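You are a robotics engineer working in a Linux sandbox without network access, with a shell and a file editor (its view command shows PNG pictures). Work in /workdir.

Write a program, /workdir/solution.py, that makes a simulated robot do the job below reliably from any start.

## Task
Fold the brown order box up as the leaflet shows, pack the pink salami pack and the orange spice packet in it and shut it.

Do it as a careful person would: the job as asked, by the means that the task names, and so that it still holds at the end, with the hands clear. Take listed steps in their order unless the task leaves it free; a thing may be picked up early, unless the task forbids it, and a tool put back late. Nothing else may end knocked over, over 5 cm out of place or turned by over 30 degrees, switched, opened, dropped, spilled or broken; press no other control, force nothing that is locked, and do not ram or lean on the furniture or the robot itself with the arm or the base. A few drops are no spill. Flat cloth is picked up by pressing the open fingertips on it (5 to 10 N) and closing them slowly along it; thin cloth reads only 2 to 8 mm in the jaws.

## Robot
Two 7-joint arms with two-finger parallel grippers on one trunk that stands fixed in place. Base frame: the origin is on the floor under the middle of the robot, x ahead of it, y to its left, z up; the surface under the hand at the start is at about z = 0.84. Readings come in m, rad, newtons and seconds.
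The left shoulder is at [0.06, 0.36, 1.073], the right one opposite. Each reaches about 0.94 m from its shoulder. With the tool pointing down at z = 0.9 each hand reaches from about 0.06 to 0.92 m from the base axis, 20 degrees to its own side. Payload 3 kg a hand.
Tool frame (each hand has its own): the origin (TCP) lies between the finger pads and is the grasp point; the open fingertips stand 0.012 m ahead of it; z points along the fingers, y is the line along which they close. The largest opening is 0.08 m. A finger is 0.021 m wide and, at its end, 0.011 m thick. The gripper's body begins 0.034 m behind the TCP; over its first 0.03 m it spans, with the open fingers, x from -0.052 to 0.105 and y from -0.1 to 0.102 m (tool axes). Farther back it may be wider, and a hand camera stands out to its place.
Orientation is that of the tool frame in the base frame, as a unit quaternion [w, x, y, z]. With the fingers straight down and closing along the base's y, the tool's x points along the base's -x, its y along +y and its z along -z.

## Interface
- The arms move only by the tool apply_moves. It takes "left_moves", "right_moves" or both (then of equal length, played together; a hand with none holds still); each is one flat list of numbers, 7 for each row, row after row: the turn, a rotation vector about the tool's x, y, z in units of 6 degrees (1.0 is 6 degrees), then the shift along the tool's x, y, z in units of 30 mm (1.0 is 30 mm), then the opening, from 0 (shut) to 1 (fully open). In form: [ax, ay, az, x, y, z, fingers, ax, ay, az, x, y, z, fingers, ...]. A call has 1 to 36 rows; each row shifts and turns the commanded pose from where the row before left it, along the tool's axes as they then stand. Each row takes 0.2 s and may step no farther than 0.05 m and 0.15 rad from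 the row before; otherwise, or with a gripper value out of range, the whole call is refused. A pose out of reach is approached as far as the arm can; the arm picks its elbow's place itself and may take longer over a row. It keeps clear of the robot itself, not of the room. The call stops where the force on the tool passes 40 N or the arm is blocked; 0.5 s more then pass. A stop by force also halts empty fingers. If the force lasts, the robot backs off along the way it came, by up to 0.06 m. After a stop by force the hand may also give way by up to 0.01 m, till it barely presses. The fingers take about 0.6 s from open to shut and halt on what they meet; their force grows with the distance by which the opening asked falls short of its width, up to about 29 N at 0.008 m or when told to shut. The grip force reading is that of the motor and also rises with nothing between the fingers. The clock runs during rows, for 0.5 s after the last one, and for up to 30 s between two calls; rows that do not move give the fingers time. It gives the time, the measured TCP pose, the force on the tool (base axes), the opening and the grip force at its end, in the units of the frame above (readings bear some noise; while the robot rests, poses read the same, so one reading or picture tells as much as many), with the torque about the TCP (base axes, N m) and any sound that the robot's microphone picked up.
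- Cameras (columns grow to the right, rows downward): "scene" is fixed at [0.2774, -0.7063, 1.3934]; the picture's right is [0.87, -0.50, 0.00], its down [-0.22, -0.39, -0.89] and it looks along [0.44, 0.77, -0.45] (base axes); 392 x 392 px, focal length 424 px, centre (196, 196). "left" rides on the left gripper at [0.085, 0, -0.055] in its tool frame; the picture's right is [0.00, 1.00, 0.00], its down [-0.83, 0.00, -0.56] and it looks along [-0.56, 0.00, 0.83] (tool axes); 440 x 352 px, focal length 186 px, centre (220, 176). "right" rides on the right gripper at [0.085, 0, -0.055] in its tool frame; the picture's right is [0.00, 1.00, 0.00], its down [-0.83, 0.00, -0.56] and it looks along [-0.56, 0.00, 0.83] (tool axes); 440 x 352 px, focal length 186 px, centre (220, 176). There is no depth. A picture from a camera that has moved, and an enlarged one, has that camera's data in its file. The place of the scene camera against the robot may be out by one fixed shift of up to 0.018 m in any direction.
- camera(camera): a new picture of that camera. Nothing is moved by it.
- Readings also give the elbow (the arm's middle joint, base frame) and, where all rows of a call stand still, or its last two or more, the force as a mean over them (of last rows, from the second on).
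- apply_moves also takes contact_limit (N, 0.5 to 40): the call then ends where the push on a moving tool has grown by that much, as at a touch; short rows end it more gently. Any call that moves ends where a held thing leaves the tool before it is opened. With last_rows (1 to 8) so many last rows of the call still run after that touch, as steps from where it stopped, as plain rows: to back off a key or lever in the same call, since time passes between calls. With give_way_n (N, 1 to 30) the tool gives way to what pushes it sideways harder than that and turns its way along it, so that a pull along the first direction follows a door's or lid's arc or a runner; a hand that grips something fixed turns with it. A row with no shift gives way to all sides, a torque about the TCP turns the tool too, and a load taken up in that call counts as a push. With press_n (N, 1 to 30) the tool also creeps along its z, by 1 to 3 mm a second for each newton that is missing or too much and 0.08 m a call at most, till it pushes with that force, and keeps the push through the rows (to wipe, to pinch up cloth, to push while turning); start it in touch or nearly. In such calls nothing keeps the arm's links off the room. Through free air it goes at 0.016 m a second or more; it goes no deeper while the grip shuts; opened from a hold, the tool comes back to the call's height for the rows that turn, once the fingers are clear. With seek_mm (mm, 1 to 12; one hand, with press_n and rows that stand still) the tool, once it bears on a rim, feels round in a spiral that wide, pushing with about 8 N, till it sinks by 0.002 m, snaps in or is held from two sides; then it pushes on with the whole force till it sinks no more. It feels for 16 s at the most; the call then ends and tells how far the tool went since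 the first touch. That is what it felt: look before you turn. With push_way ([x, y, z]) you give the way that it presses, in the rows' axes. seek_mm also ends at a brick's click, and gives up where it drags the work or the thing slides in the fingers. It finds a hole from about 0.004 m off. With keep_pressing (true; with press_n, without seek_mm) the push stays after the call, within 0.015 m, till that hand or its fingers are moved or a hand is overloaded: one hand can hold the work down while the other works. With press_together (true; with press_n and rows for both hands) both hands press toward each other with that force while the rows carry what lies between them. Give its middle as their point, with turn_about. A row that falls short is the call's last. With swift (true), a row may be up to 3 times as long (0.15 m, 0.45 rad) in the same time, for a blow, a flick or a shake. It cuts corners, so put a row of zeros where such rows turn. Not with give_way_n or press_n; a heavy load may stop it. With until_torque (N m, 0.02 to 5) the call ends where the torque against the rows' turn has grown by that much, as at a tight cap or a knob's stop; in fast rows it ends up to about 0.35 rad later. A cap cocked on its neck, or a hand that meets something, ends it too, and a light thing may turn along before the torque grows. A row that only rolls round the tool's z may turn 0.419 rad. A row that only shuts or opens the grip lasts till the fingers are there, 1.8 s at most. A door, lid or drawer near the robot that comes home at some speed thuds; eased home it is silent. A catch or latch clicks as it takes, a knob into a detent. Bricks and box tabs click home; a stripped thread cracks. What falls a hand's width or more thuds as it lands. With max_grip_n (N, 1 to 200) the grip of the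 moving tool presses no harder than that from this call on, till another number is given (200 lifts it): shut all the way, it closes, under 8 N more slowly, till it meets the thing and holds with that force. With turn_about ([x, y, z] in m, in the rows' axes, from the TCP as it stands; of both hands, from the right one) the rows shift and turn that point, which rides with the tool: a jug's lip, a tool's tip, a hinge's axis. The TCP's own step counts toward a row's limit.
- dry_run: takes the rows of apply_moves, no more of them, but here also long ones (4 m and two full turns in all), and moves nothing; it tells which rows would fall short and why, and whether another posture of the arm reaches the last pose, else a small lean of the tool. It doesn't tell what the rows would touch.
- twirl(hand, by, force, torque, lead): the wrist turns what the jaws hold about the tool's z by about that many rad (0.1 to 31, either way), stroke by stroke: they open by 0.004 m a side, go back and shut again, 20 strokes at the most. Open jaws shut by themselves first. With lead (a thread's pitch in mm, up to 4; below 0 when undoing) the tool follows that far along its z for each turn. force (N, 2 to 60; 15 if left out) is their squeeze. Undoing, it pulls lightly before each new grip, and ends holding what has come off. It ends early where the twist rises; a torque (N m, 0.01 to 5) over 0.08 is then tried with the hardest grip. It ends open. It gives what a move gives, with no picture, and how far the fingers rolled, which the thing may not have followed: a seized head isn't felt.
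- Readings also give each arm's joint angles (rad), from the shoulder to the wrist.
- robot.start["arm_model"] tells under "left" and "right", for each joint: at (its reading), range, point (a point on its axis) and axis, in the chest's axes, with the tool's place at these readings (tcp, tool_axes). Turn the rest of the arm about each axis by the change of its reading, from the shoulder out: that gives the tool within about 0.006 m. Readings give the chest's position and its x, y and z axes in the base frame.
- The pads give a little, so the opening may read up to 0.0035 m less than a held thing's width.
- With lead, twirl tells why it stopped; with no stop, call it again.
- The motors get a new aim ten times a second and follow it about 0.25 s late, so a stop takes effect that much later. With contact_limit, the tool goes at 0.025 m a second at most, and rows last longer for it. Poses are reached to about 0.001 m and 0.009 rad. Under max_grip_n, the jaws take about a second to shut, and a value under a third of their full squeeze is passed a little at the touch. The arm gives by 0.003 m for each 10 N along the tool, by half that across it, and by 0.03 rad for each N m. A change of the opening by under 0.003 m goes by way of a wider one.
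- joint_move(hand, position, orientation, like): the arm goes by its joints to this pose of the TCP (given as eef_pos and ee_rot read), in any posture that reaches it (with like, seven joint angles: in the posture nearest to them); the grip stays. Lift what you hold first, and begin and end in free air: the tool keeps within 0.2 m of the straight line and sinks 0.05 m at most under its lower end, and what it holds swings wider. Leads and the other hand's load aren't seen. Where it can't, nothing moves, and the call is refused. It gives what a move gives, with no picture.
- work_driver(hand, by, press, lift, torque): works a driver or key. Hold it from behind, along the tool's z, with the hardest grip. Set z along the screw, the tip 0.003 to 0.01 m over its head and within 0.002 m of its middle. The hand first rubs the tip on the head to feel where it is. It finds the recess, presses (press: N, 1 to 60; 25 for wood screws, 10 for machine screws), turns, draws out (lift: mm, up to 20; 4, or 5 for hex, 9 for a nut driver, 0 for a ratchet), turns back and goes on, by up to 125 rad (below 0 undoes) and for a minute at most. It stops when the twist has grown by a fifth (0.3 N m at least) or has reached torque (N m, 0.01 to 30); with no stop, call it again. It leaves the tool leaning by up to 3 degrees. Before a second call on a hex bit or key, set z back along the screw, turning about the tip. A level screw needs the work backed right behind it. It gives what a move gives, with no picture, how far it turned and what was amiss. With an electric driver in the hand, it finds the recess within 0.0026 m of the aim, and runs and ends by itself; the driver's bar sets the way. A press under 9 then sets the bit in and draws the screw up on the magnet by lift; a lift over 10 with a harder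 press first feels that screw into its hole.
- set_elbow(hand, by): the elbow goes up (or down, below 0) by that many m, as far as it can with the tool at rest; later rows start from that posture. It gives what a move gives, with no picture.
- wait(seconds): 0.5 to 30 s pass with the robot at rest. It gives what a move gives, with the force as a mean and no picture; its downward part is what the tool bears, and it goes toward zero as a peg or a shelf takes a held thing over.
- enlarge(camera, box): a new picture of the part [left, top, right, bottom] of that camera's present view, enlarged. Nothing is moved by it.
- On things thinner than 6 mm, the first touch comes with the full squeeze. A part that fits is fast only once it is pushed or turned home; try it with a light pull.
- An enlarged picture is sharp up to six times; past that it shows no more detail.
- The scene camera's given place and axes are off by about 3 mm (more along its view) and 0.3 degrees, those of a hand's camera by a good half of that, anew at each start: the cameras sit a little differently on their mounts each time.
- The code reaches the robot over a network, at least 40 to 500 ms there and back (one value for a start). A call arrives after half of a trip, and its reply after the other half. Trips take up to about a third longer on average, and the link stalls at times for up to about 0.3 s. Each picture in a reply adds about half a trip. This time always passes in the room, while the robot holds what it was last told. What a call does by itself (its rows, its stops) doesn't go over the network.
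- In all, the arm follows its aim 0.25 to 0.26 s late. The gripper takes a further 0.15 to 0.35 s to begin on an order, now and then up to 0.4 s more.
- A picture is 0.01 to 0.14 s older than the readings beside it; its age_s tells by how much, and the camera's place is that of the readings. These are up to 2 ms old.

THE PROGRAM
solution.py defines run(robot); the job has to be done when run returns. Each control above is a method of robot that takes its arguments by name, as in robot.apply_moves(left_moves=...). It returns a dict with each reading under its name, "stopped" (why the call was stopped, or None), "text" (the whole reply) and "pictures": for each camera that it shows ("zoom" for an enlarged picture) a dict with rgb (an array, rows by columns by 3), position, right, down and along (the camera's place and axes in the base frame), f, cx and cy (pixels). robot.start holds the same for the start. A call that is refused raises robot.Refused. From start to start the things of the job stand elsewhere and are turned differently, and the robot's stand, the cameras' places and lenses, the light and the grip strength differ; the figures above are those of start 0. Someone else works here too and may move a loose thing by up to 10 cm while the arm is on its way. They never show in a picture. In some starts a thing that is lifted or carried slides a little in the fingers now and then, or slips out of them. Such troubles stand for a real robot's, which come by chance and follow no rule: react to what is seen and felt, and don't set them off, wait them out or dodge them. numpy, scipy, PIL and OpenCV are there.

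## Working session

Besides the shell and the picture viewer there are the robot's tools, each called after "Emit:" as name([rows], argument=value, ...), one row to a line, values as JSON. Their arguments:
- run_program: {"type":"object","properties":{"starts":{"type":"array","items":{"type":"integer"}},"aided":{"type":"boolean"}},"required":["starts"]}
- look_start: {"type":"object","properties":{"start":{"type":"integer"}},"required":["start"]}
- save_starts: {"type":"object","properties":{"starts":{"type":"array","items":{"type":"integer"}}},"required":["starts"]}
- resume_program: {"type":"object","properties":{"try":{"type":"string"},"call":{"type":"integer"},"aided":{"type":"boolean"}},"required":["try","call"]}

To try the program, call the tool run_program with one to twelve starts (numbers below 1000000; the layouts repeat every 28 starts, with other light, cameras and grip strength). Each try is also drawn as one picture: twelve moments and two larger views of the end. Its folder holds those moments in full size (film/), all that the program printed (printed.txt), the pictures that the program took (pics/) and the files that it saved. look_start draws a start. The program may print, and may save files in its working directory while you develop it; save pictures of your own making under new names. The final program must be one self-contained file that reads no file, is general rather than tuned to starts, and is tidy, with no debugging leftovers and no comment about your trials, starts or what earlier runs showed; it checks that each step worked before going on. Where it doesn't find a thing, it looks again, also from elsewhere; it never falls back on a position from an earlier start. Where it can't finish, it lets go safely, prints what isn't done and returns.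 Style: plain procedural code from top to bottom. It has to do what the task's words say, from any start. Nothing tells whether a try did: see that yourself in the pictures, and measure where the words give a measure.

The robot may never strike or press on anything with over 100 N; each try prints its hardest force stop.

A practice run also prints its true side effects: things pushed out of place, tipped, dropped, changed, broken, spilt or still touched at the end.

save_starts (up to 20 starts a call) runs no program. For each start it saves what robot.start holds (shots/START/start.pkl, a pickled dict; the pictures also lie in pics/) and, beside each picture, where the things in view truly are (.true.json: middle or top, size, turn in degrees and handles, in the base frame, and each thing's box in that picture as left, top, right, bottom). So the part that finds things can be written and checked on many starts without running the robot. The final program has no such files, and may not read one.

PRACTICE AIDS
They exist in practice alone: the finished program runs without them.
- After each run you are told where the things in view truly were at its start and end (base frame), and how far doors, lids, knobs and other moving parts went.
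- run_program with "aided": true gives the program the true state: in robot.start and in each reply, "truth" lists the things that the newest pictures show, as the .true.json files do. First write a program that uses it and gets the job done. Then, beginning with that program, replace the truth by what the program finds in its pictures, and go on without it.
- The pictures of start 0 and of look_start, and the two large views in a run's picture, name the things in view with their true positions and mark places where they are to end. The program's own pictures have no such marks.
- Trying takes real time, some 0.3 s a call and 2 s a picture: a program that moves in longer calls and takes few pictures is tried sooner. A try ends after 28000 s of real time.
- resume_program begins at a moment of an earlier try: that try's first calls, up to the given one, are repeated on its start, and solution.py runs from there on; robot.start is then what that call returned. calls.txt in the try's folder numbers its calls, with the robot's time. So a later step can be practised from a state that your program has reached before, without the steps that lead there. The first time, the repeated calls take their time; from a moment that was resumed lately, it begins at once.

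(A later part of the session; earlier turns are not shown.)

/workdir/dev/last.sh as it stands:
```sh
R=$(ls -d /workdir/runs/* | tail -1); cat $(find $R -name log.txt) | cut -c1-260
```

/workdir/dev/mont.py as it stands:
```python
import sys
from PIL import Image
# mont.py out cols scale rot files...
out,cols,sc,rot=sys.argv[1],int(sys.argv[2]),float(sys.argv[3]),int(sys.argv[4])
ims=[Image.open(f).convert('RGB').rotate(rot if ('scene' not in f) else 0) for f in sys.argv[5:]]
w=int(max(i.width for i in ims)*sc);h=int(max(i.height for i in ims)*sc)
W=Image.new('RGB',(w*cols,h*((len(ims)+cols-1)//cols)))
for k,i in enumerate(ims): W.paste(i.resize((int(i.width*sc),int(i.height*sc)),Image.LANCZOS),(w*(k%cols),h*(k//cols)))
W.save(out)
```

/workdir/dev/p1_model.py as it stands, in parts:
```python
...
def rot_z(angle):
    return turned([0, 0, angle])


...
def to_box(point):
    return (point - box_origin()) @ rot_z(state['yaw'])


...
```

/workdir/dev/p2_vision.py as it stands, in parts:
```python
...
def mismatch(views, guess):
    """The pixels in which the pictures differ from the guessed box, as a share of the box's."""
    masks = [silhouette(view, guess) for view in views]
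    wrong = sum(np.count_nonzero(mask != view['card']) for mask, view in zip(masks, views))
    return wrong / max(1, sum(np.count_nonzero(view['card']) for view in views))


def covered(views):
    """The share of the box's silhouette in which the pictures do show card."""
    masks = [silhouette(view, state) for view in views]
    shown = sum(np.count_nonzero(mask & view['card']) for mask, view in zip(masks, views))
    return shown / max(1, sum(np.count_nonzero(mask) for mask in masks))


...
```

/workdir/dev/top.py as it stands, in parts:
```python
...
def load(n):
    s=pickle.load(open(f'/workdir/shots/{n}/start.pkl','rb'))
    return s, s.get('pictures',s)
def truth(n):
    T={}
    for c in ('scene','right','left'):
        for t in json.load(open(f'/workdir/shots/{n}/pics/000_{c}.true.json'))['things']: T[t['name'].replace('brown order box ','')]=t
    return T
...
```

```bash
cd /workdir; cat dev/steps.py; cat runs/054_start14/log.txt | cut -c1-220 | head -30; grep -rh "mean" runs/*/printed.txt | head -5; grep -rh "heard" runs/*/log.txt runs/*/printed.txt | head -5
```

```text
def qs(h): log('   q',h,np.round(S[h]['q'],2).tolist(),'elbow',np.round(S['r'].get(h+'_elbow',[0]),2).tolist())
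def ysign(T,d): return 1 if T[:,1]@d>0 else -1
def chain_pose(bw,l,tf,g,u=-45,deep=12,up=0,pitch=0):
    p=np.array([46.4,1.5+up])+61*np.array(cs(bw))+89.7*np.array(cs(bw+l))+(54-deep)*np.array(cs(bw+l+tf))
    return pose(u,p[0],p[1],Rx(bw+l+tf+pitch-90)@tool(180),g,(0,0,0))
def front_pose(s,a,lean,g=0,r=50,up=0,u=62):
    c,si=cs(a);return pose(s*u,-46.4-r*c,1.5+up+r*si,Rx(90-a)@tool(90-90*s,lean=lean),g,(0,0,0))
def front_wall(robot):
    p=front_pose(1,0,0,.5)
    jmove(robot,'right',back_off(p,70,120),[.91,.74,.26,2.08,-2.06,1.57,1.19])
    go(robot,'right',back_off(p,70),step=.04); go(robot,'right',p,step=0.015); grip(robot,'right',0); look(robot); show('pinched',['right']); qs('right')
    play(robot,right=[front_pose(1,a,0) for a in list(np.linspace(0,104,19)[1:])+[96,88]]); look(robot); show('up',['right']); qs('right')
    B['c']=B['c']+[.025,0,0]; go(robot,'right',front_pose(1,88,0,up=.5),step=0.015); look(robot); true_frame(); show('carried',['right'])
    p=front_pose(-1,88,30,.4)
    go(robot,'left',back_off(p,60,60),back_off(p,50),step=.04); go(robot,'left',p,step=.015); grip(robot,'left',0); look(robot); show('both'); qs('left')
    grip(robot,'right',.6); press(robot,'left',12,8); go(robot,'right',back_off(here('right'),50),shift('right',90,-20,100)); look(robot); true_frame(); show('held')
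def back_ear(robot,s,h,bw,ln=(28,28,25,18,15),top=76,z0=46):
    def corner(e,b,yaw,lean,gap=0,g=1):
        T=tool(-90+s*yaw,lean=lean); out=42.6*cs(e)[1]
        return pose(s*(84.9+42.6*cs(e)[0]),46.4+42*cs(b)[0]-out*cs(b)[1],1.5+42*cs(b)[1]+out*cs(b)[0],T,g,(3,(14+40*g+gap)*ysign(T,[-s,0,0]),4))
    p=corner(0,bw,45,ln[0],10)
    go(robot,h,back_off(p,70,30),back_off(p,40),step=0.04); go(robot,h,p,step=0.015); look(robot); show('at ear',[h]); qs(h)
    for w in ((0,bw,45,ln[0],-2),(12,top,42,ln[1],-2),(30,top,25,ln[2],-2),(55,(top+bw)/2,5,ln[3],0)):
        go(robot,h,corner(*w),step=0.006,turn=.08); look(robot); show(' corner %d'%w[0],[h])
    T=tool(-90,lean=ln[4]); tl=cs(bw)[0]/cs(bw)[1]
    St=lambda a,d,z=z0:pose(s*a,44.9+z*tl-d,z,T,.8,(-9,(32+14)*ysign(T,[-s,0,0]),12))
    for a,d in ((92,14),(75,11),(60,10),(92,10)):
        go(robot,h,St(a,d),step=0.008); look(robot); show(' stroke %d'%a,[h])
    go(robot,h,St(105,10),back_off(St(105,10),60),step=0.02); qs(h)
def front_ear(robot,s,h,fw):
    T=tool(-90); dv=-36*cs(fw)[0]
    Fr=lambda a,v,z=36:pose(s*a,v+dv,z,T,.6,(9,(24+14)*ysign(T,[-s,0,0]),12))
    go(robot,h,Fr(102,-76,100),Fr(102,-76),step=0.03); look(robot); show('at front ear',[h])
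    for a,v in ((102,-36),(62,-36),(92,-36)):
        go(robot,h,Fr(a,v),step=0.008); look(robot); show(' front %d'%a,[h])
    go(robot,h,Fr(110,-36),Fr(130,-30,70)); look(robot); show('ears done'); qs(h)
def side_lift(robot,s,h):
    T=tool(-90); sy=ysign(T,[-s,0,0]); off=(0,14*sy,12)
    P=lambda a,z,g=0:pose(s*a,-24,z,T,g,(0,(14+40*g)*sy,12))
    go(robot,h,P(224,40),step=.04); go(robot,h,P(224,6)); exact(robot,h,P(224,1.3))
    n=np.array([-s,0,0.])
    for i in range(3):
        pplay(robot,h,[here(h)]*7,6,n); show('edge %.1f'%(s*pt(h,off)[0]),[h])
        if -Fb(h)@n>4: break
    arc=lambda t:np.array([s*(152+64*cs(t)[0]),0,64*cs(t)[1]+min(9,t*.45)])
    for a0,a in ((0,12),(12,28),(28,45)):
        p=here(h); pplay(robot,h,[(p[0]+B['R']@(arc(t)-arc(a0))/1000,p[1],0) for t in np.linspace(a0,a,7)[1:]],6,Ry(-s*(a0+5))@n); look(robot); show('  %d'%a,[h])
    p=here(h); play(robot,**{h:[(p[0]+B['R']@(arc(t)-arc(45))/1000,p[1],0) for t in (38,30,22)]}); go(robot,h,shift(h,s*15,0,0)); look(robot); show('let go',[h])
def side_raise(robot,s,h):
    T=Ry(s*20)@tool(-90); sy=ysign(T,[s,0,0])
    Q=lambda a,z,g=1:pose(s*a,-22,z,T,g,(0,40*g*sy,12))
    go(robot,h,Q(232,60),Q(230,7),Q(214,7),step=.02); look(robot); show('behind',[h])
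    arc=[Q(88.3+r*cs(t)[0]-4,r*cs(t)[1]-11,np.interp(t,(40,90),(1,.5))) for t in np.arange(10,91,4) for r in [np.interp(t,(8,30),(128,123))]]
    play(robot,**{h:arc[:8]}); look(robot); show('  40',[h])
    play(robot,**{h:arc[8:]}); look(robot); show('  90',[h])
    over=[Q(88+48*cs(t)[0],63+48*cs(t)[1],.5) for t in range(100,171,10)]
    play(robot,**{h:over[:4]}); look(robot); show('  130',[h])
    play(robot,**{h:over[4:]}); look(robot); show('  170',[h])
    go(robot,h,Q(52,92,.5),Q(100,102,.5),Q(160,100,.5),step=.012); look(robot); show('let go',[h])
VS=-15
def side_roll(robot,s,h,lean=10,VS=-15):
    T=tool(-90,lean=lean); sy=ysign(T,[-s,0,0]); n='L' if s<0 else 'R'
    I=lambda a,z,g=.8:pose(s*a,VS,z,T,g,(0,40*g*sy,12))
    go(robot,h,back_off(here(h),0,40),I(190,135),I(190,94),step=.03)
    go(robot,h,*[I(*w) for w in ((150,94,.8),(110,97,.8),(75,92,.8),(63,78,.8),(61,60,.8),(61,60,.6),(61,58,.4),(61,52,.4))],step=.008); look(robot); show(' roll',[h])
    go(robot,h,I(62,40,.38),I(64,28,.35),I(68,26,.3),step=.006); look(robot); show(' down',[h])
    go(robot,h,pose(s*85,VS,26,T,0),n=5,max_grip_n=200); look(robot); show('squeezed'); log(S[h]['gf']); qs(h)
def back_up(robot,G):
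    C['left']=meas('left'); go(robot,'left',shift('left',0,0,0)); grip(robot,'left',.6); look(robot); show('L open')
    go(robot,'left',back_off(here('left'),50),shift('left',-60,0,190),step=.04); look(robot); show('L up',['left'])
    T=tool(180,lean=20); sy=ysign(T,[0,1,0])
    Q=lambda a,r=204,g=.6,d=0:pose(-45,46.4+r*cs(a)[0]+d,1.5+r*cs(a)[1],T,g,(0,40*g*sy,0))
    go(robot,'left',Q(75,260),Q(54,240,d=0),Q(54,204,d=22),step=.04); look(robot); show('behind',['left']); qs('left')
    for a0,a in ((54,70),(70,85),(85,90),(90,93)):
        play(robot,left=[Q(t,203) for t in np.linspace(a0,a,7)]); look(robot); show('  %d'%a,['left'])
def click(robot,s,h):
    T=tool(-90,lean=10)
    play(robot,**{h:[here(h)]*4},max_grip_n=5); look(robot); show('eased',[h])
    for f in (12,20,30):
        pplay(robot,h,[here(h)]*7,f,[0,0,-1]); look(robot); show('press %d'%f,[h])
def front_over(robot):
    H=tool(180,lean=25)
    go(robot,'left',pose(-135,0,90,H,.8),pose(-135,0,30,H,.8),step=.04); hold(robot,'left',-135,0,H,.8,(9,0,12),24); qs('left')
    play(robot,right=[front_pose(1,a,0) for a in (80,72,64,58)]); grip(robot,'right',.5); go(robot,'right',back_off(here('right'),40)); look(robot); show('released',['right']); qs('right')
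    T=tool(-90); P=lambda a,r=50,d=0:pose(25,-46.4-r*cs(a)[0]-1.5*cs(a)[1]-d,1.5+r*cs(a)[1]-1.5*cs(a)[0],T,0,(-9,0,12))
    go(robot,'right',shift('right',0,0,40),P(75,120,30),P(52,50,20),step=.03); look(robot); show('before',['right']); qs('right')
    for a0,a in ((52,100),(100,130),(130,140),(140,150),(150,158),(158,166),(166,130),(130,80)):
        play(robot,right=[P(t) for t in np.linspace(a0,a,int(abs(a-a0)/5)+3)]); look(robot); show('  %d'%a,['right'])
    go(robot,'right',P(75,50,10),P(85,120,10)); look(robot); show('off')
def front_hold(robot,s,h,lean=30,u=62):
    """hand h pinches the standing front wall at side s and presses it down"""
    p=front_pose(s,85,lean,.4,u=u)
    go(robot,h,back_off(p,60,60),back_off(p,50),step=.04); go(robot,h,p,step=.015); grip(robot,h,0); look(robot); show('pinch'); qs(h)
    go(robot,h,front_pose(s,88,lean,0,u=u)); press(robot,h,12,8); look(robot); true_frame(); show('held')
def hinge(bw): return np.array([0,46.4+61*cs(bw)[0],1.5+61*cs(bw)[1]])
def top_hold(robot,s,h,force=18):
    T=tool(90-90*s,lean=35); P=lambda z,a=90:pose(s*a,-15,z,T,.5,(3,0,12))
    go(robot,h,P(130,130),P(80),step=.04); go(robot,h,P(66),step=.01); press(robot,h,force,8); look(robot); true_frame(); show('top hold',[h]); qs(h)
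def lid_wing(robot,s,h,bw,e0):
    H=hinge(bw); out=90-90*s
    T=tool(out,lean=45); sy=ysign(T,[0,1,0])
    Q=lambda a,v,z,g=1,T=T:pose(s*a,v,z,T,g,(0,40*g*sy,12))
    v0=H[1]+67*cs(e0)[0]; z0=H[2]+67*cs(e0)[1]-30
    go(robot,h,Q(170,v0,z0+90),Q(150,v0,z0+10),step=.04); go(robot,h,Q(112,v0,z0),step=.015); look(robot); show('under',[h]); qs(h)
    play(robot,**{h:[Q(112-8*t,H[1]+14+(v0-H[1]-14)*(1-t),z0+(H[2]+44-z0)*np.sin(t*np.pi/2),1-.6*t) for t in np.linspace(0,1,9)[1:]]}); look(robot); show('upright',[h])
    def Wg(e,th,g=0,be=52,d=37,r=53):
        R=Rx(e)@Ry(-s*th); p=H+Rx(e)@[s*77,r,0]+R@[s*d,0,0]
        return pose(*p,R@Rx(-90)@tool(out,lean=be),g,(0,0,0))
    go(robot,h,Wg(78,0,.3),step=.01); grip(robot,h,0,max_grip_n=200); look(robot); show('pinched',[h]); qs(h)
    for t0,t1 in ((0,.4),(.4,1)):
        play(robot,**{h:[Wg(np.interp(t,(0,.4,1),(78,48,55)),90*t) for t in np.linspace(t0,t1,9)[1:]]}); look(robot); show('  turned',[h]); qs(h)
    T=Ry(s*18)@tool(-90,lean=15); sy=ysign(T,[s,0,0])
    def I(e,th,d=38,r=48,g=.7):
        p=H+Rx(e)@([s*77,r,0]+Ry(-s*th)@[s*d,0,-1.5]); return pose(*p,T,g,(0,40*g*sy,12))
    grip(robot,h,.15); look(robot); show('open',[h])
    for w in ((48,90,30,48,.3),(40,105,32),(28,125,36),(15,145,40),(5,165,41),(0,172,41),(12,150,38),(25,120,35),(32,85,35)):
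        go(robot,h,I(*w),step=.006); look(robot); show('  iron %d %d'%w[:2],[h])
    qs(h); go(robot,h,I(35,75,40),I(35,80,80),shift(h,s*80,-30,80)); look(robot); show('wing done')
def lid_tuck(robot,h,bw,e0):
    H=hinge(bw); T=tool(180,lean=10); sy=ysign(T,[0,1,0])
    Q=lambda e,r=138,g=.6,d=0:pose(*(H+Rx(e)@[-10,r,0]+[0,d+1.5,0]),T,g,(0,40*g*sy,0))
    go(robot,h,Q(60,210),Q(e0,175,d=0),Q(e0-5,144,d=10),step=.04); look(robot); show('behind',[h]); qs(h)
    play(robot,**{h:[Q(e,np.interp(e,(e0,85),(138,132)),np.interp(e,(55,85),(.6,.3))) for e in np.linspace(e0-5,85,11)]}); look(robot); show('raised',[h])
    def K(e,tf,g=0): return pose(*(H+Rx(e)@[-10,89.7,0]+Rx(e+tf)@[0,44,0]),Rx(e+tf-90)@T,g,(0,0,0))
    go(robot,h,K(85,3,.3),step=.01); grip(robot,h,0); look(robot); show('pinched',[h])
    play(robot,**{h:[K(85-70*t,3+97*t) for t in np.linspace(0,1,15)[1:]]}); look(robot); show('folded',[h]); qs(h)
    def I(e,tf,d,g,tilt=5):
        R=Rx(tilt)@T; return pose(*(H+Rx(e)@[-10,89.7,0]+Rx(e+tf)@[0,d,-1.5]),R,g,(0,40*g*sy,12))
    grip(robot,h,.15); look(robot); show('open',[h])
    for w in ((15,100,34,.4,18),(10,115,38,1,8),(3,135,42,1,0),(-4,155,44,1,0),(-10,172,45,1,0),(3,150,42,1),(15,120,40,1),(25,90,38,1),(28,75,45,1)):
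        go(robot,h,I(*w),step=.006); look(robot); show('  iron %d %d'%w[:2],[h])
    qs(h); go(robot,h,shift(h,0,10,45)); look(robot); show('tuck done')
def shut(robot,h,bw,e0):
    H=hinge(bw); T=tool(180,lean=10); sy=ysign(T,[0,-1,0])
    def Q(e,r,n=-1.5,H=H): return pose(*(H+Rx(e)@[-10,r,n]),T,0,(0,11*sy,12))
    go(robot,h,Q(e0+15,160,-10),Q(e0-3,125,0),Q(e0-8,96,-3),step=.02); look(robot); show('behind',[h]); qs(h)
    for e,r in ((60,88),(90,82),(105,78),(115,76),(125,75),(133,75),(140,75),(146,75),(152,75),(160,75),(170,75),(177,75),(181,75)):
        go(robot,h,Q(e,r,H=hinge(np.interp(e,(60,180),(bw,90)))),step=.006); look(robot); show('  shut %d'%e,[h])
    go(robot,h,shift(h,0,0,15),step=.003); look(robot); show('lifted',[h])
    go(robot,h,shift(h,0,0,60),step=.01); look(robot); show('lifted',[h])
def tuck_in(robot,h,bw,e0,tf0):
    T0=tool(180); sy=ysign(T0,[0,1,0]); U=np.array([-10,0,0])
    def V(b,e,tf,d,lift=0):
        F=hinge(b)+U+Rx(e)@[0,89.7,0]+Rx(e+tf)@[0,d,-1.5-lift]
        return pose(*F,T0,1,(0,-40*sy,12))
    go(robot,h,V(bw,e0,tf0,38,40),V(bw,e0,tf0,38,8),step=.02); look(robot); show('over',[h]); qs(h)
    for w in ((bw,e0,75,37),(bw,e0,92,36),(85,e0,100,36),(81,138,108,35),(81,146,106,35),(81,152,104,34),(82,156,102,32)):
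        go(robot,h,V(*w),step=.005); look(robot); show('  V %d %d %d'%w[:3],[h])
    zoom(robot,'scene',W(0,0,60),.1)
    go(robot,h,shift(h,0,-12,2),step=.004); look(robot); show('released',[h])
    go(robot,h,shift(h,0,0,60)); look(robot); show('up',[h])
    Q=lambda z:pose(-10,-15,z,T0,0)
    go(robot,h,Q(125),Q(100)); 
    for z in (90,80,72,67,64,62,60):
        go(robot,h,Q(z),step=.004); look(robot); show('  down %d'%z,[h])
    go(robot,h,shift(h,0,0,10),step=.003); look(robot); show('lifted',[h])
    go(robot,h,shift(h,0,0,60),step=.01); look(robot); show('lifted',[h])
start t=None L tip[ -9.9  -5.8 128.5] F[ 0.7  0.4 -0.6] w79.5 R tip[ 92.8 -12.4  60.2] F[ 0.6 -0.9 17.7] w40.0 | BW=88 FW=91 LIW=98 LLW=97 LOW=90 LWT=81 L=67 RLW=98 ROW=90 RWT=80 TF=104 | box [ 0.4 -0.4  2. ] yaw -86.0 t
  down 160 t=None L tip[-9.  -9.1 89.5] F[-0.6  1.3  1.2] w0.1 | BW=88 FW=91 LIW=99 LLW=97 LOW=90 LWT=81 L=72 RLW=98 ROW=90 RWT=80 TF=102 | box [-0.6 -0.4  2. ] yaw -86.0 tilt 0
  down 166 t=None L tip[ -9.  -11.5  81.6] F[0.5 1.1 0.9] w0.1 | BW=88 FW=91 LIW=99 LLW=97 LOW=90 LWT=81 L=78 RLW=98 ROW=90 RWT=80 TF=99 | box [-0.6 -0.4  1. ] yaw -86.0 tilt 0
  down 172 t=None L tip[ -9.  -14.6  74.2] F[-2.2  0.7  2. ] w0.1 | BW=88 FW=91 LIW=99 LLW=97 LOW=90 LWT=81 L=84 RLW=98 ROW=90 RWT=80 TF=95 | box [-0.6 -0.4  2. ] yaw -85.0 tilt 0
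  down 177 t=None L tip[ -8.5 -15.5  68.3] F[-1.2  0.7  0.6] w0.1 | BW=88 FW=91 LIW=99 LLW=97 LOW=90 LWT=81 L=88 RLW=98 ROW=90 RWT=80 TF=91 | box [-0.6 -0.4  1. ] yaw -85.0 tilt 0
  down 180 t=None L tip[ -8.6 -15.9  64.5] F[-0.8  1.   1.4] w0.1 | BW=88 FW=91 LIW=99 LLW=97 LOW=90 LWT=81 L=91 RLW=98 ROW=90 RWT=80 TF=88 | box [-0.6 -0.4  1. ] yaw -85.0 tilt 0
  down 182 t=None L tip[ -8.6 -15.8  62.3] F[ 0.7 -1.1  2. ] w0.1 | BW=88 FW=91 LIW=99 LLW=97 LOW=90 LWT=81 L=93 RIW=99 RLW=98 ROW=90 RWT=80 TF=86 | box [-0.6 -0.4  1. ] yaw -85.0 tilt 0
  down 185 t=None L tip[ -8.7 -15.9  60.6] F[ 0.1 -0.7  6.6] w0.1 | BW=89 FW=91 LIW=99 LLW=97 LOW=90 LWT=81 L=94 RIW=99 RLW=98 ROW=90 RWT=80 TF=85 | box [-0.6 -0.4  1. ] yaw -85.0 tilt 0
  down 188 t=None L tip[ -8.8 -15.2  60.6] F[-1.7 -2.6 12.8] w0.1 | BW=88 FW=91 LIW=99 LLW=97 LOW=90 LWT=81 L=95 RIW=99 RLW=98 ROW=90 RWT=80 TF=84 | box [-0.6 -0.4  1. ] yaw -85.0 tilt 0
lifted t=None L tip[ -9.2 -16.7  65.8] F[ 0.4  0.7 -0.7] w0.1 | BW=88 FW=91 LIW=99 LLW=97 LOW=90 LWT=81 L=94 RIW=99 RLW=98 ROW=90 RWT=80 TF=85 | box [-0.6 -0.4  2. ] yaw -85.0 tilt 0
lifted t=None L tip[ -8.2 -16.4 126.2] F[ 0.1 -0.1  0. ] w0.1 | BW=88 FW=91 LIW=99 LLW=97 LOW=90 LWT=81 L=94 RIW=99 RLW=98 ROW=90 RWT=80 TF=85 | box [-0.6 -0.4  2. ] yaw -86.0 tilt 0
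left_mean force: [0.16, 0.08, -0.19]
right_mean force: [-0.12, -0.11, 0.15]
   !! ['heard: click']
   !! ['heard: click']
   !! ['heard: click']
```

```bash
cd /workdir; cat > dev/hook.py <<'E'

# ================= dev hook =================
import pickle, base64, sys, time, traceback, zlib
np.set_printoptions(precision=1, suppress=True, linewidth=220)
TR = {}
DEV = dict(n=0, fits=0, t0=time.time(), clock=0)
def log(*a):
    with open('log.txt', 'a') as f: print(*a, file=f)
def short(name):
    if isinstance(name, str): return {'front wall': 'FW', 'back wall': 'BW', 'lid': 'L', 'tuck': 'TF'}.get(name, name)
    return 'LR'[name[1] > 0] + {'front ear': 'FE', 'back ear': 'BE', 'wing': 'W', 'outer wall': 'OW', 'wall top': 'WT', 'inner wall': 'IW'}[name[0]]
def true_name(name):
    if isinstance(name, str): return {'tuck': 'tuck flap'}.get(name, name)
    return NAME[name[1]] + ' ' + {'wing': 'lid wing'}.get(name[0], name[0])
def true_state():
    out = {}
    b = TR.get('brown order box')
    if b and not b.get('old'):
        c = np.array(b['centre'][:2]) * 1000; a = b['yaw']; P = [c]
        for n, l in {'front wall': (0, -46.4), 'back wall': (0, 46.4), 'left outer wall': (-88.3, 0), 'right outer wall': (88.3, 0)}.items():
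            if n in TR and not TR[n].get('old'): P.append(np.array(TR[n]['pivot'][:2]) * 1000 - rot_z(a)[:2, :2] @ l)
        c = np.mean(P, 0); out.update(x=c[0], y=c[1], yaw=a, tilt=b.get('tilt'))
    for name in CREASES:
        t = TR.get(true_name(name))
        if t and not t.get('old') and 'now' in t: out[name] = t['now']
    return out
def angles_text(s, skip_done=True):
    return ' '.join(f'{short(n)}={s[n]:.0f}' for n in CREASES if n in s and abs(s[n]) > 0.9 and not (skip_done and n in done and abs(s[n] - 90) < 4))
def true_text():
    s = true_state(); text = angles_text(s)
    if 'x' in s:
        d = to_box(np.array([s['x'], s['y'], 840]))
        text += f" | box {d[0]:.0f},{d[1]:.0f},{(s['yaw'] - state['yaw'] + 180) % 360 - 180:.0f}" + (f" tilt {s['tilt']}" if s['tilt'] else '')
    for n in ('pink salami pack', 'orange spice packet'):
        if n in TR and not TR[n].get('old'):
            d = to_box(np.array(TR[n]['centre']) * 1000)
            if abs(d[0]) < 150 and abs(d[1]) < 150: text += f" | {n.split()[1]} {d} {(TR[n]['yaw'] - state['yaw'] + 90) % 180 - 90:.0f} t{TR[n].get('tilt')}"
    return text
class Proxy:
    def __init__(self, robot):
        self.robot, self.start, self.Refused = robot, robot.start, robot.Refused
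        self.take(robot.start)
    def take(self, r):
        if 'truth' in r:
            tt = r['truth']; tt = tt['things'] if isinstance(tt, dict) else tt
            for t in TR.values(): t['old'] = True
            for t in tt: TR[t['name'].replace('brown order box ', '')] = dict(t)
        DEV['clock'] = r.get('clock') or DEV['clock']
    def peek(self):
        if 'truth' in self.start:
            DEV['n'] += 1; self.take(self.robot.camera(camera='scene'))
    def __getattr__(self, method):
        def call(**k):
            try: r = getattr(self.robot, method)(**k)
            except self.Refused as e:
                DEV['n'] += 1; log('  REFUSED', method, str(e)[:300]); raise
            DEV['n'] += 1; self.take(r)
            if method in ('apply_moves', 'joint_move'):
                hand = LEFT if 'left_moves' in k or k.get('hand') == 'left' else RIGHT
                n = DEV['n']
                if TRACE: self.peek()
                f = [s for s in traceback.extract_stack() if s.name not in ('call', 'move', 'push', 'grip', 'push_till_felt', 'move_exactly')][-1]
                q = r[NAME[hand] + '_ee_rot']; axes = Rotation.from_quat([q[1], q[2], q[3], q[0]]).as_matrix()
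                tip = to_box(np.array(r[NAME[hand] + '_eef_pos']) * 1000 + 12 * axes[:, 2])
                F = np.array(r.get(NAME[hand] + '_mean force', r[NAME[hand] + '_ft_force'])) @ rot_z(state['yaw'])
                ex = [l[:150] for l in r['text'].split('\n') if l.strip() and not l.startswith(('left_', 'right_', 'chest', 'clock', 'taken')) and 'force on the tool changed' not in l and 'times;' not in l and 'stops so far' not in l and 'joints allow' not in l]
                log(f" {n} {f.name}:{f.lineno} {NAME[hand][0].upper()} {tip[0]:.0f},{tip[1]:.0f},{tip[2]:.1f} F{F[0]:.0f},{F[1]:.0f},{F[2]:.0f} w{r[NAME[hand] + '_gripper_width'] * 1000:.1f}",
                    ('q' + ','.join(f'{x:.1f}' for x in r[NAME[hand] + '_joint angles'])) if JOINTS else '', '|', true_text() if TRACE else '', *(['!!', ex] if ex else []))
            return r
        return call
_make_view = make_view
def make_view(picture, hand):
    view = _make_view(picture, hand)
    view['raw'] = {k: (np.array(picture[k]) if k != 'rgb' else np.array(picture['rgb'], np.uint8)) for k in ('rgb', 'position', 'right', 'down', 'along', 'f', 'cx', 'cy')}
    return view
_fit_box = fit_box
def fit_box(views, *args, **kw):
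    DEV['fits'] += 1; before = dict(state); DEV['robot'].peek(); true = true_state(); t0 = time.time()
    try: _fit_box(views, *args, **kw)
    finally:
        pickle.dump(dict(views=[(v['raw'], v['hand']) for v in views], args=args, kw=kw, before=before, after=dict(state), true=true, scene=dict(scene), done=set(done), step=DEV.get('step'), reading=dict(reading)),
                    open(f"fit{DEV['fits']:03d}.pkl", 'wb'))
        err = ''
        if 'x' in true: err = f"err {state['x'] - true['x']:.1f},{state['y'] - true['y']:.1f},{(state['yaw'] - true['yaw'] + 180) % 360 - 180:.1f} "
        err += ' '.join(f'{short(n)}{state[n] - true[n]:+.0f}' for n in CREASES if n in true and abs(state[n] - true[n]) > 2.5 and n not in done)
        log(f" FIT{DEV['fits']} {''.join(NAME[v['hand']][0] for v in views)} {state['x']:.0f},{state['y']:.0f},{state['yaw']:.1f} {angles_text(state)} cov{covered(views):.2f} mis{mismatch(views, state):.2f} {time.time() - t0:.1f}s || {err}")
_attempt = attempt
def attempt(robot, step):
    DEV['step'] = step.__name__
    log(f"== {step.__name__} call {DEV['n']} t={DEV['clock']} real {time.time() - DEV['t0']:.0f}s")
    pickle.dump(dict(state=state, scene=scene, aim=aim, done=done, sounds=sounds, reading=reading, n=DEV['n'], fits=DEV['fits']), open(f'at_{step.__name__}.pkl', 'wb'))
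    if step.__name__ == STOP_AT: return False
    ok = _attempt(robot, step)
    if step.__name__ in ('survey', 'calibrate'):
        log('  scene', {k: np.round(v, 1).tolist() for k, v in scene.items()}, 'mount', np.round([state['mount', h, k] for h in BOTH for k in range(6)], 2).tolist(), 'blur %.2f' % state['blur'])
    return ok
_print = print
def print(*a, **k):
    if not k: log('PRINT', *a)
    _print(*a, **k)
_let_go = let_go
def let_go(robot):
    if NO_RETRY: raise SystemExit
    _let_go(robot)
_run = run
_begin = begin
def begin(robot):
    _begin(robot)
    if RESUME:
        saved = pickle.loads(zlib.decompress(base64.b64decode(RESUME[1])))
        state.update(saved['state']); scene.update(saved['scene']); aim.update(saved['aim']); done.update(saved['done']); sounds.extend(saved['sounds'])
        for h in BOTH:
            if h not in reading: reading[h] = saved['reading'][h]
        DEV.update(n=saved['n'], fits=saved['fits'])
        STEPS[:] = STEPS[[s.__name__ for s in STEPS].index(RESUME[0]):]
def run(robot):
    DEV['robot'] = proxy = Proxy(robot)
    if RESUME and 'left_eef_pos' not in robot.start:
        saved = pickle.loads(zlib.decompress(base64.b64decode(RESUME[1]))); reading.update(saved['reading'])
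    try: _run(proxy)
    except SystemExit: pass
    except Exception:
        log(traceback.format_exc()); raise
    log(f"== end call {DEV['n']} t={DEV['clock']} real {time.time() - DEV['t0']:.0f}s")
E
cat > dev/build.py <<'E'
"""build.py [final] [trace] [joints] [noretry] [stop=STEP] [resume=RUN:STEP]"""
import sys, glob, pickle, base64, zlib, py_compile
A=sys.argv[1:]; opt=dict(a.split('=') for a in A if '=' in a)
src='\n'.join(open(f).read().rstrip('\n')+'\n\n' for f in sorted(glob.glob('/workdir/dev/p[0-9]_*.py'))).rstrip('\n')+'\n'
if 'final' not in A:
    res=None
    if 'resume' in opt:
        r,step=opt['resume'].split(':'); d=glob.glob(f'/workdir/runs/{int(r):03d}_*')[0]
        raw=open(f'{d}/at_{step}.pkl','rb').read(); res=(step,base64.b64encode(zlib.compress(raw)).decode())
        print('resume',d.split('/')[-1],'call',pickle.loads(raw)['n'])
    src+=f"\nTRACE={'trace' in A}; JOINTS={'joints' in A}; NO_RETRY={'noretry' in A}; STOP_AT={opt.get('stop')!r}; RESUME={res!r}\n"+open('/workdir/dev/hook.py').read()
    if 'extra' in opt: src+=open('/workdir/dev/'+opt['extra']).read()
open('/workdir/solution.py','w').write(src); py_compile.compile('/workdir/solution.py',doraise=True)
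E
python3 dev/build.py trace noretry; python3 -m pyflakes solution.py 2>/dev/null | head
```

```text
(no output)
```

Emit:
run_program(starts=[14], aided=true)

```text
start 14: the program ran to its end; ended at 70 s after 81 calls; force stops 0; side effects: order on the floor; picture: runs/055_start14/film.png
truly, at the start (base frame, m): brown order box middle [0.607, 0.181, 0.841], turned -86.0 degrees; pink salami pack middle [0.621, -0.201, 0.853], turned -22.0 degrees; brown order box inside top [0.611, 0.181, 0.843], turned -86.0 degrees; orange spice packet middle [0.662, -0.13, 0.852], turned -31.0 degrees; small steel tray middle [0.639, -0.165, 0.846], turned -26.0 degrees; brown order box right inner wall middle [0.619, -0.004, 0.841], turned to -0.0 degrees (shut 90.0, open 0.0); brown order box right wall top middle [0.617, 0.028, 0.841], turned to -0.0 degrees (shut 90.0, open 0.0); brown order box right front ear middle [0.539, 0.071, 0.841], turned to -0.0 degrees (shut 90.0, open 0.0); brown order box left front ear middle [0.525, 0.281, 0.841], turned to -0.0 degrees (shut 90.0, open 0.0); brown order box right outer wall middle [0.615, 0.062, 0.841], turned to -0.0 degrees (shut 90.0, open 0.0); brown order box left outer wall middle [0.599, 0.3, 0.841], turned to -0.0 degrees (shut 90.0, open 0.0); brown order box front wall middle [0.531, 0.176, 0.841], turned to 0.0 degrees (shut 90.0, open 0.0); brown order box left wall top middle [0.597, 0.334, 0.841], turned to -0.0 degrees (shut 90.0, open 0.0); brown order box left inner wall middle [0.595, 0.366, 0.841], turned to -0.0 degrees (shut 90.0, open 0.0); brown order box right back ear middle [0.689, 0.081, 0.841], turned to 0.0 degrees (shut 90.0, open 0.0); brown order box left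 back ear middle [0.676, 0.291, 0.841], turned to 0.0 degrees (shut 90.0, open 0.0)
truly, at the end (base frame, m): brown order box middle [0.287, 0.363, 0.002], turned -99.0 degrees; pink salami pack middle [0.621, -0.201, 0.853], turned -22.0 degrees; brown order box inside top [0.283, 0.363, 0.0], turned -99.0 degrees; orange spice packet middle [0.662, -0.13, 0.852], turned -31.0 degrees; small steel tray middle [0.639, -0.165, 0.846], turned -26.0 degrees; order box leaflet middle [0.894, -0.154, 0.973], turned -95.0 degrees
truly, parts that move: brown order box right inner wall turns from 90 (shut) to 0 (open) degrees: -0 at the start, -0 to -0 on the way, 0 at the end; brown order box right wall top turns from 90 (shut) to 0 (open) degrees: -0 at the start, -0 to -0 on the way, 0 at the end; brown order box right front ear turns from 90 (shut) to 0 (open) degrees: -0 at the start, -0 to -0 on the way, 0 at the end; brown order box left front ear turns from 90 (shut) to 0 (open) degrees: -0 at the start, -0 to -0 on the way, 0 at the end; brown order box right outer wall turns from 90 (shut) to 0 (open) degrees: -0 at the start, -0 to 0.1 on the way, 0.1 at the end; brown order box left outer wall turns from 90 (shut) to 0 (open) degrees: -0 at the start, -0.5 to -0 on the way, -0.5 at the end; brown order box front wall turns from 90 (shut) to 0 (open) degrees: 0 at the start, 0 to 0 on the way, 0 at the end; brown order box left wall top turns from 90 (shut) to 0 (open) degrees: -0 at the start, -0 to -0 on the way, -0 at the end
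lay_blank_ready: the box is not in sight
```

```bash
cd /workdir; sh dev/last.sh
```

```text
== survey call 0 t=0 real 0s
 2 take_view:497 L -38,-24,263.4 F1,0,-0 w79.9  |  | box -0,0,0
 7 take_view:497 R 335,24,274.8 F-1,0,1 w79.9  |  | box -0,0,0
 10 take_view:497 L -16,-11,315.0 F0,-0,-1 w79.9  |  | box -0,0,0
 FIT1 l 607,182,-86.5  cov0.96 mis0.18 0.2s || err -0.0,0.5,-0.5 
 14 survey:580 L -30,-1,14.4 F-0,-0,1 w0.0  |  | box 1,0,0
 16 survey:581 L -31,-2,3.0 F-1,-1,3 w0.0  |  | box 1,0,0
 18 survey:581 L -31,-2,3.0 F-1,-2,6 w0.0  |  | box 1,0,0
 20 survey:583 L -31,-2,40.1 F-0,-0,-0 w0.0  |  | box 1,0,0
  scene {'height': 840.0, 'bearing': -10.0, 'edge': 339.2, 'salami pack': [616.5, -201.3], 'spice packet': [655.2, -131.5], 'tray': [655.1, -53.5], 'leaflet': [596.0, 49.3]} mount [0.0, 0.0, 0.0, 0.0, 0.0, 0.0, 0.0, 0.0, 0.0, 0.0, 0.0, 0.0] blur 0.00
== lay_blank_ready call 21 t=17.2 real 39s
 22 take_view:497 L -15,-11,315.3 F-1,1,0 w79.8  |  | box 1,0,0
 FIT2 l 607,182,-86.4  cov0.96 mis0.18 0.2s || err -0.0,0.5,-0.4 
 26 push_blank:670 L 152,162,41.1 F-0,1,-1 w0.1  |  | box 1,-0,0
 28 push_blank:671 L 151,162,5.8 F-0,-0,1 w0.1  |  | box 1,-0,0
 30 push_blank:672 L 151,161,0.5 F0,-1,0 w0.1  |  | box 1,-0,0
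 32 push_blank:672 L 151,160,0.9 F-0,0,-1 w0.1  |  | box 1,-0,0
 34 push_blank:673 L 10,202,40.2 F0,1,-1 w0.1  |  | box -50,-15,26
 36 take_view:497 L -45,6,313.1 F1,0,1 w80.0  |  | box -10,1,-3
 FIT3 l 589,232,-60.1  cov0.96 mis0.17 0.2s || err -0.1,0.9,-0.1 
 40 push_blank:670 L 116,200,39.0 F-0,0,0 w0.0  |  | box 1,-0,0
 42 push_blank:671 L 115,199,4.4 F-0,0,0 w0.0  |  | box 1,-0,0
 44 push_blank:672 L 115,199,-0.1 F-2,-4,7 w0.0  |  | box 1,-0,0
 46 push_blank:672 L 115,199,4.5 F1,-0,0 w0.0  |  | box 1,-0,0
 48 push_blank:672 L 115,200,1.0 F-0,-0,-1 w0.0  |  | box 1,-0,0
 50 push_blank:673 L 112,53,39.9 F0,-1,0 w0.0  |  | box -74,-82,-23
 52 take_view:497 L -19,-10,314.4 F-0,-0,-0 w79.9  |  | box -2,-2,1
 FIT4 l 480,255,-83.1  cov0.95 mis0.15 0.3s || err -0.2,0.6,-0.1 
 56 push_blank:670 L 94,214,39.9 F1,-1,1 w0.2  |  | box 1,0,0
 58 push_blank:671 L 94,214,5.4 F-0,-1,-0 w0.2  |  | box 1,0,0
 60 push_blank:672 L 94,214,0.1 F0,0,-0 w0.2  |  | box 1,0,0
 62 push_blank:672 L 95,215,1.3 F0,-0,-0 w0.2  |  | box 1,0,0
 64 push_blank:673 L -10,232,41.0 F-0,0,-1 w0.2  |  | box -5,-9,24
 66 take_view:497 L -39,3,314.8 F-0,0,1 w80.1  |  | box 6,-9,1
 FIT5 l 470,260,-59.2  cov0.95 mis0.14 0.3s || err -0.1,0.6,-0.2 
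 70 push_blank:670 L 116,200,39.6 F1,-0,1 w0.2  |  | box 1,-0,0
 72 push_blank:671 L 116,200,5.7 F-1,1,-0 w0.2  |  | box 1,-0,0
 74 push_blank:672 L 116,200,0.6 F1,0,0 w0.2  |  | box 1,-0,0
 76 push_blank:673 L 116,184,39.4 F0,1,-0 w0.2  |  | box -9,-7,-6 tilt 24
 78 take_view:497 L -38,0,316.6 F0,-1,-0 w79.7  |  | box -173,-102,-38 tilt 180 !! ['heard: thud']
 FIT6 l 194,334,-91.5  cov0.27 mis1.95 0.4s || err -92.5,-28.7,7.5 
PRINT lay_blank_ready: the box is not in sight
== end call 81 t=69.3 real 146s
```

View /workdir/runs/055_start14/film.png

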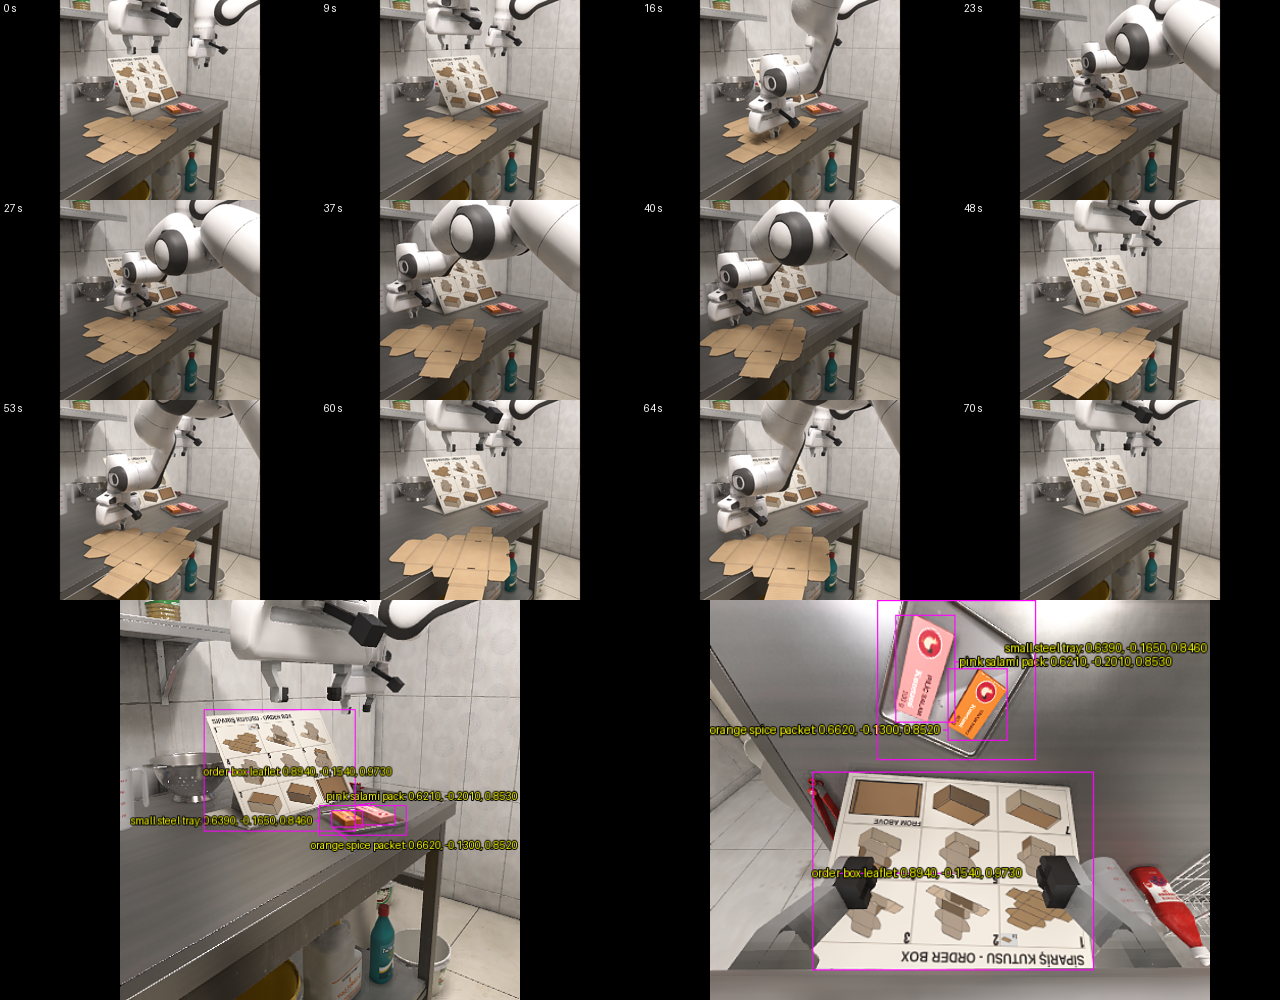

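```bash
cd /workdir; ls runs/055_start14/pics | head -20; python3 dev/mont.py tmp/a.png 2 1.4 0 $(ls runs/055_start14/pics/*left.png | head -3) $(ls runs/055_start14/pics/*right.png | tail -1)
```

```text
000_left.json
000_left.png
000_right.json
000_right.png
000_scene.json
000_scene.png
001_left.json
001_left.png
003_scene.json
003_scene.png
004_left.json
004_left.png
005_right.json
005_right.png
006_right.json
006_right.png
008_scene.json
008_scene.png
009_right.json
009_right.png
```

View /workdir/tmp/a.png

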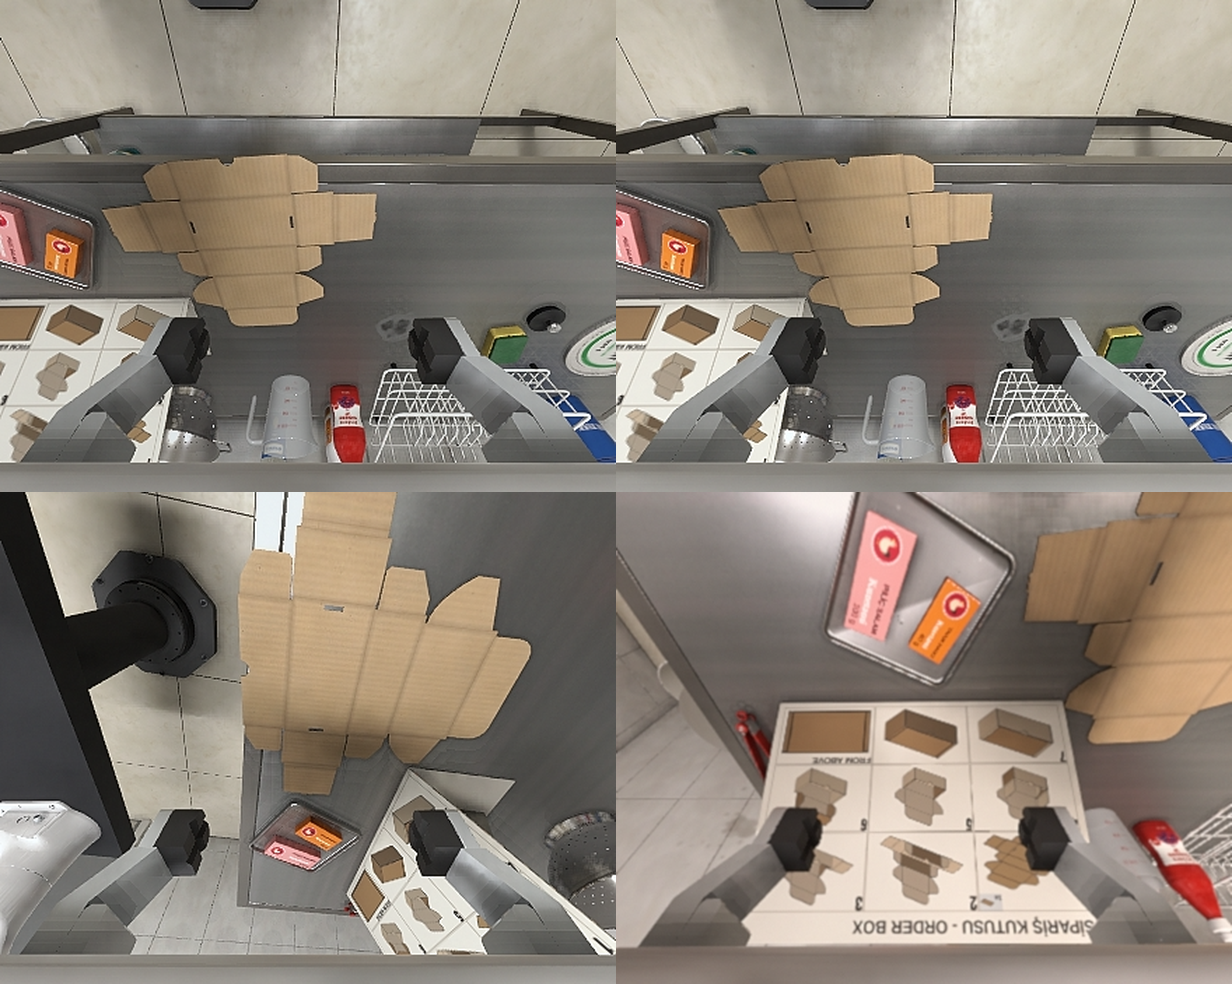

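```bash
cd /workdir/dev; cat top.py | head -30; python3 - <<'E'
from top import load,truth
import numpy as np
for n in range(28):
    T=truth(n); s,p=load(n)
    g=lambda k:(np.round(np.array(T[k]['centre'][:2])*1000).astype(int).tolist(),int(T[k]['yaw'])) if k in T else None
    print(n,g('brown order box'),g('small steel tray'),g('order box leaflet'),np.round(s['left_eef_pos'],2).tolist(),np.round(s['right_eef_pos'],2).tolist())
E
```

```text
import pickle,json,sys,numpy as np,cv2
def load(n):
    s=pickle.load(open(f'/workdir/shots/{n}/start.pkl','rb'))
    return s, s.get('pictures',s)
def truth(n):
    T={}
    for c in ('scene','right','left'):
        for t in json.load(open(f'/workdir/shots/{n}/pics/000_{c}.true.json'))['things']: T[t['name'].replace('brown order box ','')]=t
    return T
def proj(p,P):
    d=P-np.array(p['position']);z=d@np.array(p['along'])
    return np.stack([p['cx']+p['f']*(d@np.array(p['right']))/z,p['cy']+p['f']*(d@np.array(p['down']))/z],-1),z
if __name__=='__main__':
    ims=[]
    for n in map(int,sys.argv[1:]):
        s,pics=load(n);T=truth(n)
        xs=np.arange(1.15,0.35,-0.003);ys=np.arange(0.8,-0.45,-0.003)
        P=np.stack(np.broadcast_arrays(xs[:,None],ys[None],0.84),-1)
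        out=np.zeros(P.shape[:2]+(3,),np.uint8);best=np.full(P.shape[:2],9.)
        for c in ('scene','left','right'):
            p=pics[c];uv,z=proj(p,P);h,w=p['rgb'].shape[:2]
            ok=(z>0)&(uv[...,0]>0)&(uv[...,0]<w-1)&(uv[...,1]>0)&(uv[...,1]<(h-1 if c=='scene' else 0.66*h))
            d=np.linalg.norm(P-np.array(p['position']),axis=-1)+(3 if c=='scene' else 0)
            im=cv2.remap(np.ascontiguousarray(p['rgb']),uv[...,0].astype('f4'),uv[...,1].astype('f4'),1)
            m=ok&(d<best);out[m]=im[m];best[m]=d[m]
        for x in (0.5,0.85): cv2.line(out,(0,int((1.15-x)/.003)),(out.shape[1],int((1.15-x)/.003)),(0,255,0),1)
        cv2.line(out,(int(.8/.003),0),(int(.8/.003),300),(0,255,0),1)
        cv2.circle(out,(int((.8+.36)/.003),int((1.15-.06)/.003)),int(.8/.003),(255,0,0),1)
        cv2.putText(out,str(n),(5,20),0,0.7,(255,255,0),2);ims.append(out)
    while len(ims)%4: ims.append(ims[0]*0)
0 ([689, 246], -65) ([643, -75], 94) ([859, -193], -87) [0.49, 0.29, 1.15] [0.64, -0.14, 1.18]
1 ([251, 674], -41) ([619, 264], -40) ([737, 503], -45) [0.42, 0.51, 1.15] [0.52, 0.09, 1.13]
2 ([622, 245], -69) ([661, -165], -88) ([865, -161], -90) [0.47, 0.31, 1.07] [0.58, -0.22, 1.09]
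3 ([714, 318], -63) ([625, -87], -180) ([877, -115], -90) [0.52, 0.35, 1.1] [0.59, -0.16, 1.11]
4 ([624, 105], -106) None None [0.65, 0.17, 1.13] [0.46, -0.24, 1.14]
5 ([699, 232], -90) ([639, -231], -45) ([877, -165], -90) [0.61, 0.29, 1.15] [0.6, -0.14, 1.18]
6 ([697, 297], -108) ([687, -124], -102) ([909, -103], -88) [0.57, 0.33, 1.17] [0.65, -0.14, 1.08]
7 ([670, 270], -74) ([717, -73], -98) ([927, -115], -90) [0.51, 0.35, 1.15] [0.64, -0.12, 1.12]
8 ([749, 277], 37) ([645, -77], 46) ([877, -65], -90) [0.52, 0.38, 1.09] [0.66, -0.11, 1.14]
9 ([627, 342], -55) ([648, -140], -113) None [0.46, 0.4, 1.13] [0.53, -0.14, 1.15]
10 ([712, 223], -69) ([674, -223], -13) None [0.49, 0.24, 1.15] [0.49, -0.18, 1.14]
11 ([644, 262], -44) None None [0.6, 0.27, 1.07] [0.55, -0.13, 1.17]
12 ([650, 339], -83) ([650, -156], 75) None [0.4, 0.32, 1.15] [0.48, -0.05, 1.18]
13 ([748, 149], 36) ([629, -282], 93) ([875, -199], -90) [0.59, 0.23, 1.18] [0.62, -0.24, 1.16]
14 ([607, 181], -86) ([639, -165], -26) None [0.48, 0.29, 1.16] [0.52, -0.14, 1.08]
15 ([689, 268], -86) ([657, -197], 80) ([912, -104], -92) [0.48, 0.34, 1.17] [0.6, -0.16, 1.11]
16 ([668, 142], -76) ([695, -299], -155) None [0.59, 0.22, 1.14] [0.57, -0.21, 1.14]
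17 ([657, 246], -79) ([678, -142], -49) ([927, -165], -90) [0.51, 0.37, 1.13] [0.64, -0.2, 1.08]
18 ([638, 327], -104) ([652, -164], 158) ([877, -115], -90) [0.42, 0.31, 1.13] [0.65, -0.17, 1.13]
19 ([618, 208], -53) ([640, -147], 85) None [0.6, 0.29, 1.14] [0.59, -0.18, 1.14]
20 ([639, 192], -93) ([665, -228], 77) ([877, -215], -90) [0.51, 0.23, 1.16] [0.63, -0.29, 1.14]
21 ([704, 385], -65) ([634, -59], 22) ([860, -47], -90) [0.46, 0.35, 1.09] [0.6, -0.03, 1.18]
22 ([664, 378], -57) ([641, -20], -173) ([863, -54], -93) [0.47, 0.41, 1.14] [0.62, -0.02, 1.08]
23 ([713, 236], -64) ([757, -254], 179) None [0.49, 0.27, 1.13] [0.51, -0.15, 1.16]
24 ([679, 269], -87) ([639, -113], 64) ([877, -115], -90) [0.48, 0.26, 1.17] [0.59, -0.12, 1.16]
25 ([739, 231], 35) ([636, -223], 139) ([877, -165], -90) [0.59, 0.28, 1.17] [0.55, -0.18, 1.1]
26 ([611, 271], -88) None None [0.53, 0.35, 1.08] [0.42, -0.58, 1.1]
27 ([614, 180], -77) ([657, -160], -104) None [0.58, 0.35, 1.18] [0.51, -0.18, 1.09]
```

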